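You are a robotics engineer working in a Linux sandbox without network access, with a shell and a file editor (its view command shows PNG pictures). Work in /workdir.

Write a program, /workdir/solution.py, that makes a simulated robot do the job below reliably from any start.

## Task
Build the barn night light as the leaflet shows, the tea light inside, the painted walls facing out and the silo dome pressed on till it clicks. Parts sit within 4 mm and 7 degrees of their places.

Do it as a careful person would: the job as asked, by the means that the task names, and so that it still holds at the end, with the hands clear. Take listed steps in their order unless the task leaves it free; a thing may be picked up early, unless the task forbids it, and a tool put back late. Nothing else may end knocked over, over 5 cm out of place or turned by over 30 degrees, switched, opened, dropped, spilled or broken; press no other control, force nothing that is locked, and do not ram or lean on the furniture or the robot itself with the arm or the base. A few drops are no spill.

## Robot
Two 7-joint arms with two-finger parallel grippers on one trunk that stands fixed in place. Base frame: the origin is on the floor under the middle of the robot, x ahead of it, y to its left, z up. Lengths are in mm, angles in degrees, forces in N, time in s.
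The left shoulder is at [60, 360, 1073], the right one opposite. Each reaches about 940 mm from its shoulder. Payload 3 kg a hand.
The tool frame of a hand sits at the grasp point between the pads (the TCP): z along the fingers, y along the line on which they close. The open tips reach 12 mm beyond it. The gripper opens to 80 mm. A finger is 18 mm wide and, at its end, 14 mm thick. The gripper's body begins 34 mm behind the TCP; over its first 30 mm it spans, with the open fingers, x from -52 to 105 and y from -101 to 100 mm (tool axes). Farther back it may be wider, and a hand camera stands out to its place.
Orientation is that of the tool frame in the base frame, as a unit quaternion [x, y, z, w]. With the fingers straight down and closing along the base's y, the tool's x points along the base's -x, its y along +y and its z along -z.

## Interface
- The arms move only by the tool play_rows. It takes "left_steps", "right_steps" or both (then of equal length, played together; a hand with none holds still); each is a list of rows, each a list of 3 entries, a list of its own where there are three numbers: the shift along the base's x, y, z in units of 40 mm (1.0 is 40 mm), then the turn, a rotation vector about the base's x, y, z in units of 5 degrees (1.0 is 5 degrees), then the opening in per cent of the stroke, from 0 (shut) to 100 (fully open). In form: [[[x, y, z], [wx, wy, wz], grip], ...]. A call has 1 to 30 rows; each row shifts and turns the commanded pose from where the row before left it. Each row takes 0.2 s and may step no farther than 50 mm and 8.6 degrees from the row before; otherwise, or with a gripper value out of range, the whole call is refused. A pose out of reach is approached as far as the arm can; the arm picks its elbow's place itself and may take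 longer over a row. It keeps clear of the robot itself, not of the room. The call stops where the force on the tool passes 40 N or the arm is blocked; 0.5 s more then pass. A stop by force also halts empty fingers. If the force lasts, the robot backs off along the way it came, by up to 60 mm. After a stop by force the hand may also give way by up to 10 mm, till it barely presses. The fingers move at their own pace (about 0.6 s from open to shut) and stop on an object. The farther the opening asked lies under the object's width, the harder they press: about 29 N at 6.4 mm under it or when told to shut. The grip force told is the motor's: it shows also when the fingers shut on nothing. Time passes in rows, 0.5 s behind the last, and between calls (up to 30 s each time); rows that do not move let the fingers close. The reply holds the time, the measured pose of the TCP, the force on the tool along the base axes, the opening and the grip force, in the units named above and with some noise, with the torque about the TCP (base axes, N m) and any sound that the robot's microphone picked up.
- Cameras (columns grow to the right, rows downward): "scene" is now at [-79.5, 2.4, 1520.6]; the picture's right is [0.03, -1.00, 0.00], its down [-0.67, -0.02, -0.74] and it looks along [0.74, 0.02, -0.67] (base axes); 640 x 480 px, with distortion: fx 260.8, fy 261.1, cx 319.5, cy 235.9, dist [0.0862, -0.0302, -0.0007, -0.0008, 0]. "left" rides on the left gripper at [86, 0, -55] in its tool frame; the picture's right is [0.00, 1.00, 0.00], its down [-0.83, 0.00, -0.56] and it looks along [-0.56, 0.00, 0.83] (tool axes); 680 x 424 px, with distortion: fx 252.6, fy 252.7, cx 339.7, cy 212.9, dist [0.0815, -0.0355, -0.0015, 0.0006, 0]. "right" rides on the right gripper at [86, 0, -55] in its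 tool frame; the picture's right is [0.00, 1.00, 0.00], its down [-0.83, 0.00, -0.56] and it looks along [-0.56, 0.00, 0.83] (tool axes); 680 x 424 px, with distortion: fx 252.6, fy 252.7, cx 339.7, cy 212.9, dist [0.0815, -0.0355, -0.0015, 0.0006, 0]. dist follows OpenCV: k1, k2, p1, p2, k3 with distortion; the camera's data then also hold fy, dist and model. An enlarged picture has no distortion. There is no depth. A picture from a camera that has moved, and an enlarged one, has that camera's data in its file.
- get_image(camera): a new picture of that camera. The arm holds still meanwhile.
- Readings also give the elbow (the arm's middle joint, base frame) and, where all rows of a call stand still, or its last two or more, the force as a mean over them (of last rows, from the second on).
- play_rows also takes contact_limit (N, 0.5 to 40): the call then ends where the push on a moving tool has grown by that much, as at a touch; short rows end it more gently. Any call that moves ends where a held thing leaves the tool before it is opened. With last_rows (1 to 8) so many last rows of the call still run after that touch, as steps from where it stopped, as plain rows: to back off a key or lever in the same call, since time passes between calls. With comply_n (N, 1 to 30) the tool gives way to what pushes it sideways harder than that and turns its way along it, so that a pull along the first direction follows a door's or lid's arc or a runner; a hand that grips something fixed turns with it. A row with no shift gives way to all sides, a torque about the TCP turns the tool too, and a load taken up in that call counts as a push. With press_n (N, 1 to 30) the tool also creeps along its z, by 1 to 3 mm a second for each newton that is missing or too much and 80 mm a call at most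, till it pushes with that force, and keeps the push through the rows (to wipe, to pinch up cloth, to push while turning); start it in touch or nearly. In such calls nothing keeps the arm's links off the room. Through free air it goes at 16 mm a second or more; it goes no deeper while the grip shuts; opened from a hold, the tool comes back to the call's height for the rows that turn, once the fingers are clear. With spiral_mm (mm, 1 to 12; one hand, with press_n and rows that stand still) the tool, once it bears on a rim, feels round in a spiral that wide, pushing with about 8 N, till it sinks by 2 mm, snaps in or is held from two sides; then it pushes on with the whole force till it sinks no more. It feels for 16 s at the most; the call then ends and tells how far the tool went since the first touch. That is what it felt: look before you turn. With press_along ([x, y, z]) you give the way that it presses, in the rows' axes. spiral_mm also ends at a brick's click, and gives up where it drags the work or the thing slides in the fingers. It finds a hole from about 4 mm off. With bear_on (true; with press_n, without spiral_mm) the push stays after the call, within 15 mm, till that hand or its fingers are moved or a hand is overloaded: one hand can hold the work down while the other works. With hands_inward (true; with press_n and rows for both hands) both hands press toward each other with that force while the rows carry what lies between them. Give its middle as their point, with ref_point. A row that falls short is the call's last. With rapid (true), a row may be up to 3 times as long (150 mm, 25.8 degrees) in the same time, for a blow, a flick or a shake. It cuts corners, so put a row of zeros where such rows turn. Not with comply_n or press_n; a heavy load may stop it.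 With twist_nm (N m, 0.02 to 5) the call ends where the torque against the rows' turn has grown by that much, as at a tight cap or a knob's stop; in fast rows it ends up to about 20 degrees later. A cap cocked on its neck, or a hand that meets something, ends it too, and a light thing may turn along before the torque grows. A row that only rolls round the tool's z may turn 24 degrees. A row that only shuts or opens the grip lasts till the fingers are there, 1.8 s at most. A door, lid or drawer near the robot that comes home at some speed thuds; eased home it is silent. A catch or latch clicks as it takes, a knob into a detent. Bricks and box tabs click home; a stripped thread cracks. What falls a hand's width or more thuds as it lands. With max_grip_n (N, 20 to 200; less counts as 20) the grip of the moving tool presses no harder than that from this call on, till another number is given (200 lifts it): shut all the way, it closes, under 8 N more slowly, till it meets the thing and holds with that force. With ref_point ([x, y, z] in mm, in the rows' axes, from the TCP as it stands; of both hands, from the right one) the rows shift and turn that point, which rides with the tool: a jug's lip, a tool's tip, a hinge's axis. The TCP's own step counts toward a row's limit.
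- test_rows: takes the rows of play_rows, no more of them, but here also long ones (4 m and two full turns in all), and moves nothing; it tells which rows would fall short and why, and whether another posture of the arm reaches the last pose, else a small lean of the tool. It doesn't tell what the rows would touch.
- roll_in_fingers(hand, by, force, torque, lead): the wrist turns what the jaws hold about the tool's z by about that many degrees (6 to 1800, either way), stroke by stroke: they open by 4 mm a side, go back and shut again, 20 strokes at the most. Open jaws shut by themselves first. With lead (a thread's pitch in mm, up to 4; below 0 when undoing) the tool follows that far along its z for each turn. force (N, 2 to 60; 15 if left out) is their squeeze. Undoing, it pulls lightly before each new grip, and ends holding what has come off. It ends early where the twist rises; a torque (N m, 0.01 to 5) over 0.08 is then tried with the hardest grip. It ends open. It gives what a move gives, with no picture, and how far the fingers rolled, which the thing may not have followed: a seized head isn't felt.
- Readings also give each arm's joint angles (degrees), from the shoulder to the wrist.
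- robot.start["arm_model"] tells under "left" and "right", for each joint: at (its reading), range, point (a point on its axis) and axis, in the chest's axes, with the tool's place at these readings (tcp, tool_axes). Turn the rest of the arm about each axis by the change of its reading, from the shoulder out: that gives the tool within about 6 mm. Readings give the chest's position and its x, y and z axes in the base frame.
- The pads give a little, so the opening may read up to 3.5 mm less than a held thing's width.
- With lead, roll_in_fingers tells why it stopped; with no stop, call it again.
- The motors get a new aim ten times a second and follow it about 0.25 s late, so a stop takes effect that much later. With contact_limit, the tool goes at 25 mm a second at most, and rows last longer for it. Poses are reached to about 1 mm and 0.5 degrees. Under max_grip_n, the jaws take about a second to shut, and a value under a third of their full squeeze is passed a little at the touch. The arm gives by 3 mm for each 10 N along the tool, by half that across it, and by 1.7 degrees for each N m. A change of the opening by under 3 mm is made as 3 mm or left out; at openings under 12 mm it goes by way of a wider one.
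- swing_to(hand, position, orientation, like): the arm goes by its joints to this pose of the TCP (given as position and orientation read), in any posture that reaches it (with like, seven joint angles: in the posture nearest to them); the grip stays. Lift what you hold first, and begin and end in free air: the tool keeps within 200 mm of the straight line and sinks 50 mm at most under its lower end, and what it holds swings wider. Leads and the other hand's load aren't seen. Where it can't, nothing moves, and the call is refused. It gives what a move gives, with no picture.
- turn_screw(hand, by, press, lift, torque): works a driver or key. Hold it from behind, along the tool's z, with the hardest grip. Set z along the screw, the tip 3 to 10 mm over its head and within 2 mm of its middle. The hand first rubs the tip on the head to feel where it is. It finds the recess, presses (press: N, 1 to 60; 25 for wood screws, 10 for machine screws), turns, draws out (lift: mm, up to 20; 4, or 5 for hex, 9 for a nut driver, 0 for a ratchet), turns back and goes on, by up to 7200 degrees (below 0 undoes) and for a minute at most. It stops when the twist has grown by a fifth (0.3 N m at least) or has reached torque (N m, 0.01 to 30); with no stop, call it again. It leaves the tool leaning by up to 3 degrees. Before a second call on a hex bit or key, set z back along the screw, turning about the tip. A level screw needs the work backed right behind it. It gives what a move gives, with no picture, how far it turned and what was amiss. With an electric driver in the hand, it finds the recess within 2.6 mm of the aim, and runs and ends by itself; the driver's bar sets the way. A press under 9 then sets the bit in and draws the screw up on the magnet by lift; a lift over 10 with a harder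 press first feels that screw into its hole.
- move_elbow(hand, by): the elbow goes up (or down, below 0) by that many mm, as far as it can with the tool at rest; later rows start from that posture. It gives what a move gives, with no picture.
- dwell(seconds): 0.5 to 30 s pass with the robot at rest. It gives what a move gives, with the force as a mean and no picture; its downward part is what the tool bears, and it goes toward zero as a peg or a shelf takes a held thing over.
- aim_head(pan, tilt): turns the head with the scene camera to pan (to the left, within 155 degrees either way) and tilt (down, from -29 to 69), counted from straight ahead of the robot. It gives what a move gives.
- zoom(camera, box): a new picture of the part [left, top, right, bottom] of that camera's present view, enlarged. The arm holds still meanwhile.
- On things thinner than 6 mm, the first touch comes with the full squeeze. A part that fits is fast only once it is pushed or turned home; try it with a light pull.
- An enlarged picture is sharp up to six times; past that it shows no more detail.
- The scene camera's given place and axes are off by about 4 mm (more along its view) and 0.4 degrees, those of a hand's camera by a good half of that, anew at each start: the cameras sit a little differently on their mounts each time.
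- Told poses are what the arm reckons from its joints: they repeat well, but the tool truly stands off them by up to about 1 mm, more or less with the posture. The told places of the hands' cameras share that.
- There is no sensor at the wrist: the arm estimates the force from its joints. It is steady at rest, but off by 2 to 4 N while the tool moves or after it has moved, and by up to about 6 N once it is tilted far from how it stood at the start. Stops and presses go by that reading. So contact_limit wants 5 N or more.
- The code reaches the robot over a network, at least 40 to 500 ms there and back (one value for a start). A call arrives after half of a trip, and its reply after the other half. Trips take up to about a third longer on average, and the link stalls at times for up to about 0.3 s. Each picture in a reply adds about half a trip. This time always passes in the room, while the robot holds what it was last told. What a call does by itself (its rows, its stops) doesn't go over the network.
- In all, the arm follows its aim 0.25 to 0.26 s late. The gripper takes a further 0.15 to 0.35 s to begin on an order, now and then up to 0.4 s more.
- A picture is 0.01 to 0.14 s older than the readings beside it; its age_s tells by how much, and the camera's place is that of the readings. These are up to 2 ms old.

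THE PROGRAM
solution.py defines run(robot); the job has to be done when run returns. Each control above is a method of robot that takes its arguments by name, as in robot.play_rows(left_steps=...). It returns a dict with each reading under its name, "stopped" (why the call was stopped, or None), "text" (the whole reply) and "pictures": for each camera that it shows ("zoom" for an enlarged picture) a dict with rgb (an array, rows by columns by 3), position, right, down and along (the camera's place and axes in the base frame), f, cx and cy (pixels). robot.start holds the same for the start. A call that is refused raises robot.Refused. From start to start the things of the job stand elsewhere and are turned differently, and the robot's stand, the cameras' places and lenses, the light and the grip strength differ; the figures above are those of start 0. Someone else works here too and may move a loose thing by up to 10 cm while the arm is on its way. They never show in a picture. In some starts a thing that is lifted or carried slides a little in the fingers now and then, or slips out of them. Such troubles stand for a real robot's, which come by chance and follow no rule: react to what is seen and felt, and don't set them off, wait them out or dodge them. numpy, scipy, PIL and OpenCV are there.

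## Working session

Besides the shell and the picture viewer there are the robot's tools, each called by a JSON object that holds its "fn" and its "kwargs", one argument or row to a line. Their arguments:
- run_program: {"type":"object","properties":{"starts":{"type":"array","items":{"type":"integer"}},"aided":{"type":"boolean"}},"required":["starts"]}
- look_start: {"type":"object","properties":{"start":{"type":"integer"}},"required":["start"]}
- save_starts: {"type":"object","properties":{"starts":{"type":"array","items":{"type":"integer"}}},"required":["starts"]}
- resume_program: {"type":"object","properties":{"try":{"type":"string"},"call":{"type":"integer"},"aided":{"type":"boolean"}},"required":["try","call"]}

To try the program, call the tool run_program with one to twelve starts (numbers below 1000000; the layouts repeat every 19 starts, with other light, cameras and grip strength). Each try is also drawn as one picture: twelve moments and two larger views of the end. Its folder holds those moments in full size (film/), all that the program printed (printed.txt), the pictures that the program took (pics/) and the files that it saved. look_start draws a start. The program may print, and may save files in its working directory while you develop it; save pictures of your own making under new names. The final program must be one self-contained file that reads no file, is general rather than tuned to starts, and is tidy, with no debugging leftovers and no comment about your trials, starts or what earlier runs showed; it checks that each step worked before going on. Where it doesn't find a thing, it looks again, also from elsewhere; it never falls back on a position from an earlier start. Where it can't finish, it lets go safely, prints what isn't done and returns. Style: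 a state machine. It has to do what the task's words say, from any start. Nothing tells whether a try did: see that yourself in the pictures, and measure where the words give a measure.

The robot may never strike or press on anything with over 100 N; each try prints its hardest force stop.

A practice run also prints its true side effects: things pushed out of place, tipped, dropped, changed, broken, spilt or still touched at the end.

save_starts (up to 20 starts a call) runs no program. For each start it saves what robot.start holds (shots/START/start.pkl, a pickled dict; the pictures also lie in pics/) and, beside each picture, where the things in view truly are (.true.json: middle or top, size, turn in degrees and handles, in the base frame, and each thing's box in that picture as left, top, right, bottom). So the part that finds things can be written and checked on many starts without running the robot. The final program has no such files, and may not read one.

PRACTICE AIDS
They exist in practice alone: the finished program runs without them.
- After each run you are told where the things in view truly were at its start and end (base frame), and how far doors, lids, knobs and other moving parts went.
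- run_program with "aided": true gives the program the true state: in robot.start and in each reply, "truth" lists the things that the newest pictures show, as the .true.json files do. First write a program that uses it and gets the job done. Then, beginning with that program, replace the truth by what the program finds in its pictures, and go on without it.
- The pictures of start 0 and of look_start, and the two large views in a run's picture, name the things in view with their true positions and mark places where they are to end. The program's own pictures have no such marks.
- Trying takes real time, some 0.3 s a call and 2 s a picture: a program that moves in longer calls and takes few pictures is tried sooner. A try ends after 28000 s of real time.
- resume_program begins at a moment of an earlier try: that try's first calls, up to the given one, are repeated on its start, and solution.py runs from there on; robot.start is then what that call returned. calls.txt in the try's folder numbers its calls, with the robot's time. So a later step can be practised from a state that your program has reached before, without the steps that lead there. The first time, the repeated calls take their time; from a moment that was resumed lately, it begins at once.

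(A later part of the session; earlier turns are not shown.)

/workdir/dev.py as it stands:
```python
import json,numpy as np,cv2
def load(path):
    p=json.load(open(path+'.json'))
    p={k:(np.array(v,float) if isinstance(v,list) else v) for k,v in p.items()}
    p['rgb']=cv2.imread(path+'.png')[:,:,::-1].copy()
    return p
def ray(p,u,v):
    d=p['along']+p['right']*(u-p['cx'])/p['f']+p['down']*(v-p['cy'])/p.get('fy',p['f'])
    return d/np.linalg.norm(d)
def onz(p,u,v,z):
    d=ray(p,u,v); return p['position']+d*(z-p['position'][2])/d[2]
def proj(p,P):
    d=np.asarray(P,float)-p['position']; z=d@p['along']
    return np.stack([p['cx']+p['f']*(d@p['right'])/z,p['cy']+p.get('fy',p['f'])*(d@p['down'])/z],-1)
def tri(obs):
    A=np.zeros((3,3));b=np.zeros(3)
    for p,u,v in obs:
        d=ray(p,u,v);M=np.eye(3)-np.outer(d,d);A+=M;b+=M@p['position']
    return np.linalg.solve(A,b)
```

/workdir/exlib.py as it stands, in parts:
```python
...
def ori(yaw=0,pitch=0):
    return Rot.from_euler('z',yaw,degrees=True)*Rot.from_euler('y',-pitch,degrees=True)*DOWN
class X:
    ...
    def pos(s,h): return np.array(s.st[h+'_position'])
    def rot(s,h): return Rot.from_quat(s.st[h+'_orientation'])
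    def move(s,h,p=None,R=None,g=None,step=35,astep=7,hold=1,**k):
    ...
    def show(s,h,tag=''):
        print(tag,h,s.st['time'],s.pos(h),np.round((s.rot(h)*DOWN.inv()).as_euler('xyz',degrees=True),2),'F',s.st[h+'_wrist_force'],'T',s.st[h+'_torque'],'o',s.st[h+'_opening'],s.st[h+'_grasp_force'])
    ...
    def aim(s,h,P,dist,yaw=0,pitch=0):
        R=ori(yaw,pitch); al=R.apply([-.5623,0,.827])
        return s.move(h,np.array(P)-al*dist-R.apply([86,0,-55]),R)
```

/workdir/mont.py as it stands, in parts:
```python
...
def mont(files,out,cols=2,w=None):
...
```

{"fn": "run_program", "kwargs": {
  "starts": [0],
  "aided": true
}}

```text
start 0: the program ran to its end; ended at 168 s after 87 calls; force stops 0; side effects: none; picture: runs/007_start0/film.png
truly, at the start (base frame, mm): barn base board middle [803.0, 5.0, 801.0], turned -101.0 degrees; barn gable middle [842.0, 392.0, 802.0], turned -98.0 degrees; barn gable middle [824.0, 265.0, 802.0], turned -98.0 degrees; barn side wall middle [772.0, 401.0, 780.0], turned -98.0 degrees; barn side wall middle [755.0, 275.0, 780.0], turned -98.0 degrees; plywood pine middle [708.0, 447.0, 791.0], turned -98.0 degrees; plywood pine middle [681.0, 248.0, 791.0], turned -98.0 degrees; plywood sunflower middle [699.0, 379.0, 782.0], turned -98.0 degrees; plywood sunflower middle [690.0, 316.0, 782.0], turned -98.0 degrees; picket fence middle [641.0, 437.0, 772.0], turned -98.0 degrees; picket fence middle [619.0, 275.0, 772.0], turned -98.0 degrees; battery tea light middle [650.0, 13.0, 757.0], turned -92.0 degrees; barn roof middle [928.0, -264.0, 777.0], turned -87.0 degrees; cupola middle [629.0, 112.0, 754.0], turned -85.0 degrees; heart finial middle [630.0, 356.0, 768.0], turned -98.0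 degrees; silo ring middle [646.0, -196.0, 755.0], turned -85.0 degrees
truly, at the end (base frame, mm): barn base board middle [803.0, 5.0, 801.0], turned -101.0 degrees; barn gable middle [842.0, 392.0, 802.0], turned -98.0 degrees; barn gable middle [824.0, 265.0, 802.0], turned -98.0 degrees; barn side wall middle [772.0, 401.0, 780.0], turned -98.0 degrees; barn side wall middle [755.0, 274.0, 780.0], turned -98.0 degrees; plywood pine middle [708.0, 446.0, 791.0], turned -98.0 degrees; plywood pine middle [681.0, 248.0, 791.0], turned -98.0 degrees; plywood sunflower middle [699.0, 379.0, 782.0], turned -98.0 degrees; plywood sunflower middle [690.0, 315.0, 782.0], turned -98.0 degrees; picket fence middle [641.0, 437.0, 772.0], turned -98.0 degrees; picket fence middle [619.0, 275.0, 772.0], turned -98.0 degrees; battery tea light middle [650.0, 13.0, 757.0], turned -92.0 degrees; barn roof middle [928.0, -264.0, 777.0], turned -87.0 degrees; cupola middle [629.0, 112.0, 754.0], turned -85.0 degrees; heart finial middle [630.0, 356.0, 768.0], turned -98.0 degrees; silo ring middle [646.0, -196.0, 755.0], turned -85.0 degrees
 -0.09 81.97] F [1.2, 0.4, 1.1] T [-0.07, 0.12, 0.16] o 30.0 0.1
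shut left 44.7 [824.3 264.1 840.7] [-0.08 -0.09 81.97] F [1.2, 0.7, 1.3] T [-0.14, 0.12, 0.16] o 8.2 28.7
up left 46.7 [823.7 264.3 860.9] [-0.08 -0.09 81.97] F [-0.2, -0.2, -2.2] T [-0.03, -0.11, -0.05] o 8.2 29.2
 left 51.8 [601.1 -20.8 990.5] [-0.11 -0.34  0.11] F [0.5, 0.6, -0.9] T [0.02, 0.07, 0.0] o 8.2 28.9
 left 56.3 [600.1 -19.5 990.6] [ 0.24  0.41 89.84] F [0.8, 0.3, -2.6] T [-0.01, 0.06, -0.01] o 8.2 29.0
back left 65.1 [824.4 263.6 840.9] [ 0.19 -0.31 81.56] F [-0.9, 1.2, 0.6] T [-0.01, -0.13, 0.06] o 8.2 28.8
at left 74.5 [681.4 248.3 822.2] [-0.18  0.31 82.3 ] F [-1.3, 0.6, -3.6] T [0.04, -0.16, 0.1] o 30.0 0.1
shut left 77.0 [681.2 248.2 822.3] [-0.1   0.24 82.3 ] F [-1.9, 0.5, -3.1] T [0.03, -0.13, 0.08] o 8.2 28.8
up left 79.1 [680.9 247.6 842.2] [-0.18  0.31 82.3 ] F [-0.4, 1.1, -2.8] T [0.02, 0.02, -0.07] o 8.2 29.4
 left 84.5 [598.8 -19.1 989.2] [-0.   -0.23  0.11] F [0.5, 0.1, -1.3] T [-0.09, 0.17, -0.03] o 8.2 29.0
 left 89.1 [600.1 -21.2 990.5] [-0.16 -0.   89.51] F [0.9, 0.0, -0.2] T [-0.08, 0.19, 0.07] o 8.2 29.5
back left 97.5 [681.4 248.4 822.8] [ 0.14  0.33 82.38] F [-0.2, -1.0, 0.6] T [0.01, -0.05, 0.21] o 8.2 29.1
at left 106.8 [689.5 315.4 805.1] [ 0.1  -0.24 82.3 ] F [-0.8, 1.4, -0.5] T [-0.13, 0.0, 0.03] o 30.0 0.1
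shut left 109.6 [689.4 315.4 805.1] [ 0.1  -0.24 82.3 ] F [-1.1, 1.4, -0.7] T [-0.13, -0.04, 0.03] o 8.2 29.6
up left 111.6 [690.1 315.9 825. ] [ 0.1  -0.24 82.3 ] F [0.6, 0.2, -1.0] T [0.05, 0.09, -0.18] o 8.2 29.3
 left 116.9 [600.2 -20.3 990. ] [-0.12  0.34 -0.46] F [-0.6, 0.4, -1.2] T [0.02, -0.03, -0.1] o 8.2 29.1
 left 121.4 [600.8 -19.1 989.8] [ 0.16  0.   89.84] F [1.0, -0.2, -1.7] T [-0.15, 0.04, -0.03] o 8.2 29.0
back left 130.4 [690.  315.3 804.8] [ 0.01 -0.16 82.3 ] F [1.2, -1.0, -2.4] T [0.04, 0.04, 0.2] o 8.2 29.2
at left 139.9 [630.3 356.5 785.3] [-0.08 -0.09 81.81] F [0.3, -1.1, -1.1] T [0.02, 0.11, 0.1] o 30.0 0.0
shut left 142.5 [630.2 356.5 785.4] [-0.24 -0.1  81.81] F [0.4, -1.1, -1.0] T [0.02, 0.11, 0.1] o 7.4 29.3
up left 144.4 [630.2 355.9 805.3] [-0.08 -0.09 81.81] F [-1.7, 2.1, -1.4] T [-0.18, -0.11, -0.23] o 7.4 29.2
 left 149.9 [599.7 -20.3 989.8] [0.34 0.34 0.23] F [1.4, -0.6, 0.9] T [0.03, 0.07, 0.02] o 7.4 29.5
 left 154.3 [600.4 -20.6 990.8] [-0.08 -0.08 89.84] F [0.5, -1.3, -0.9] T [0.2, -0.04, -0.02] o 7.4 29.1
back left 163.6 [630.4 355.7 785.3] [-0.23 -0.26 81.81] F [1.0, -0.9, 1.5] T [0.11, 0.17, 0.14] o 7.4 29.5
```

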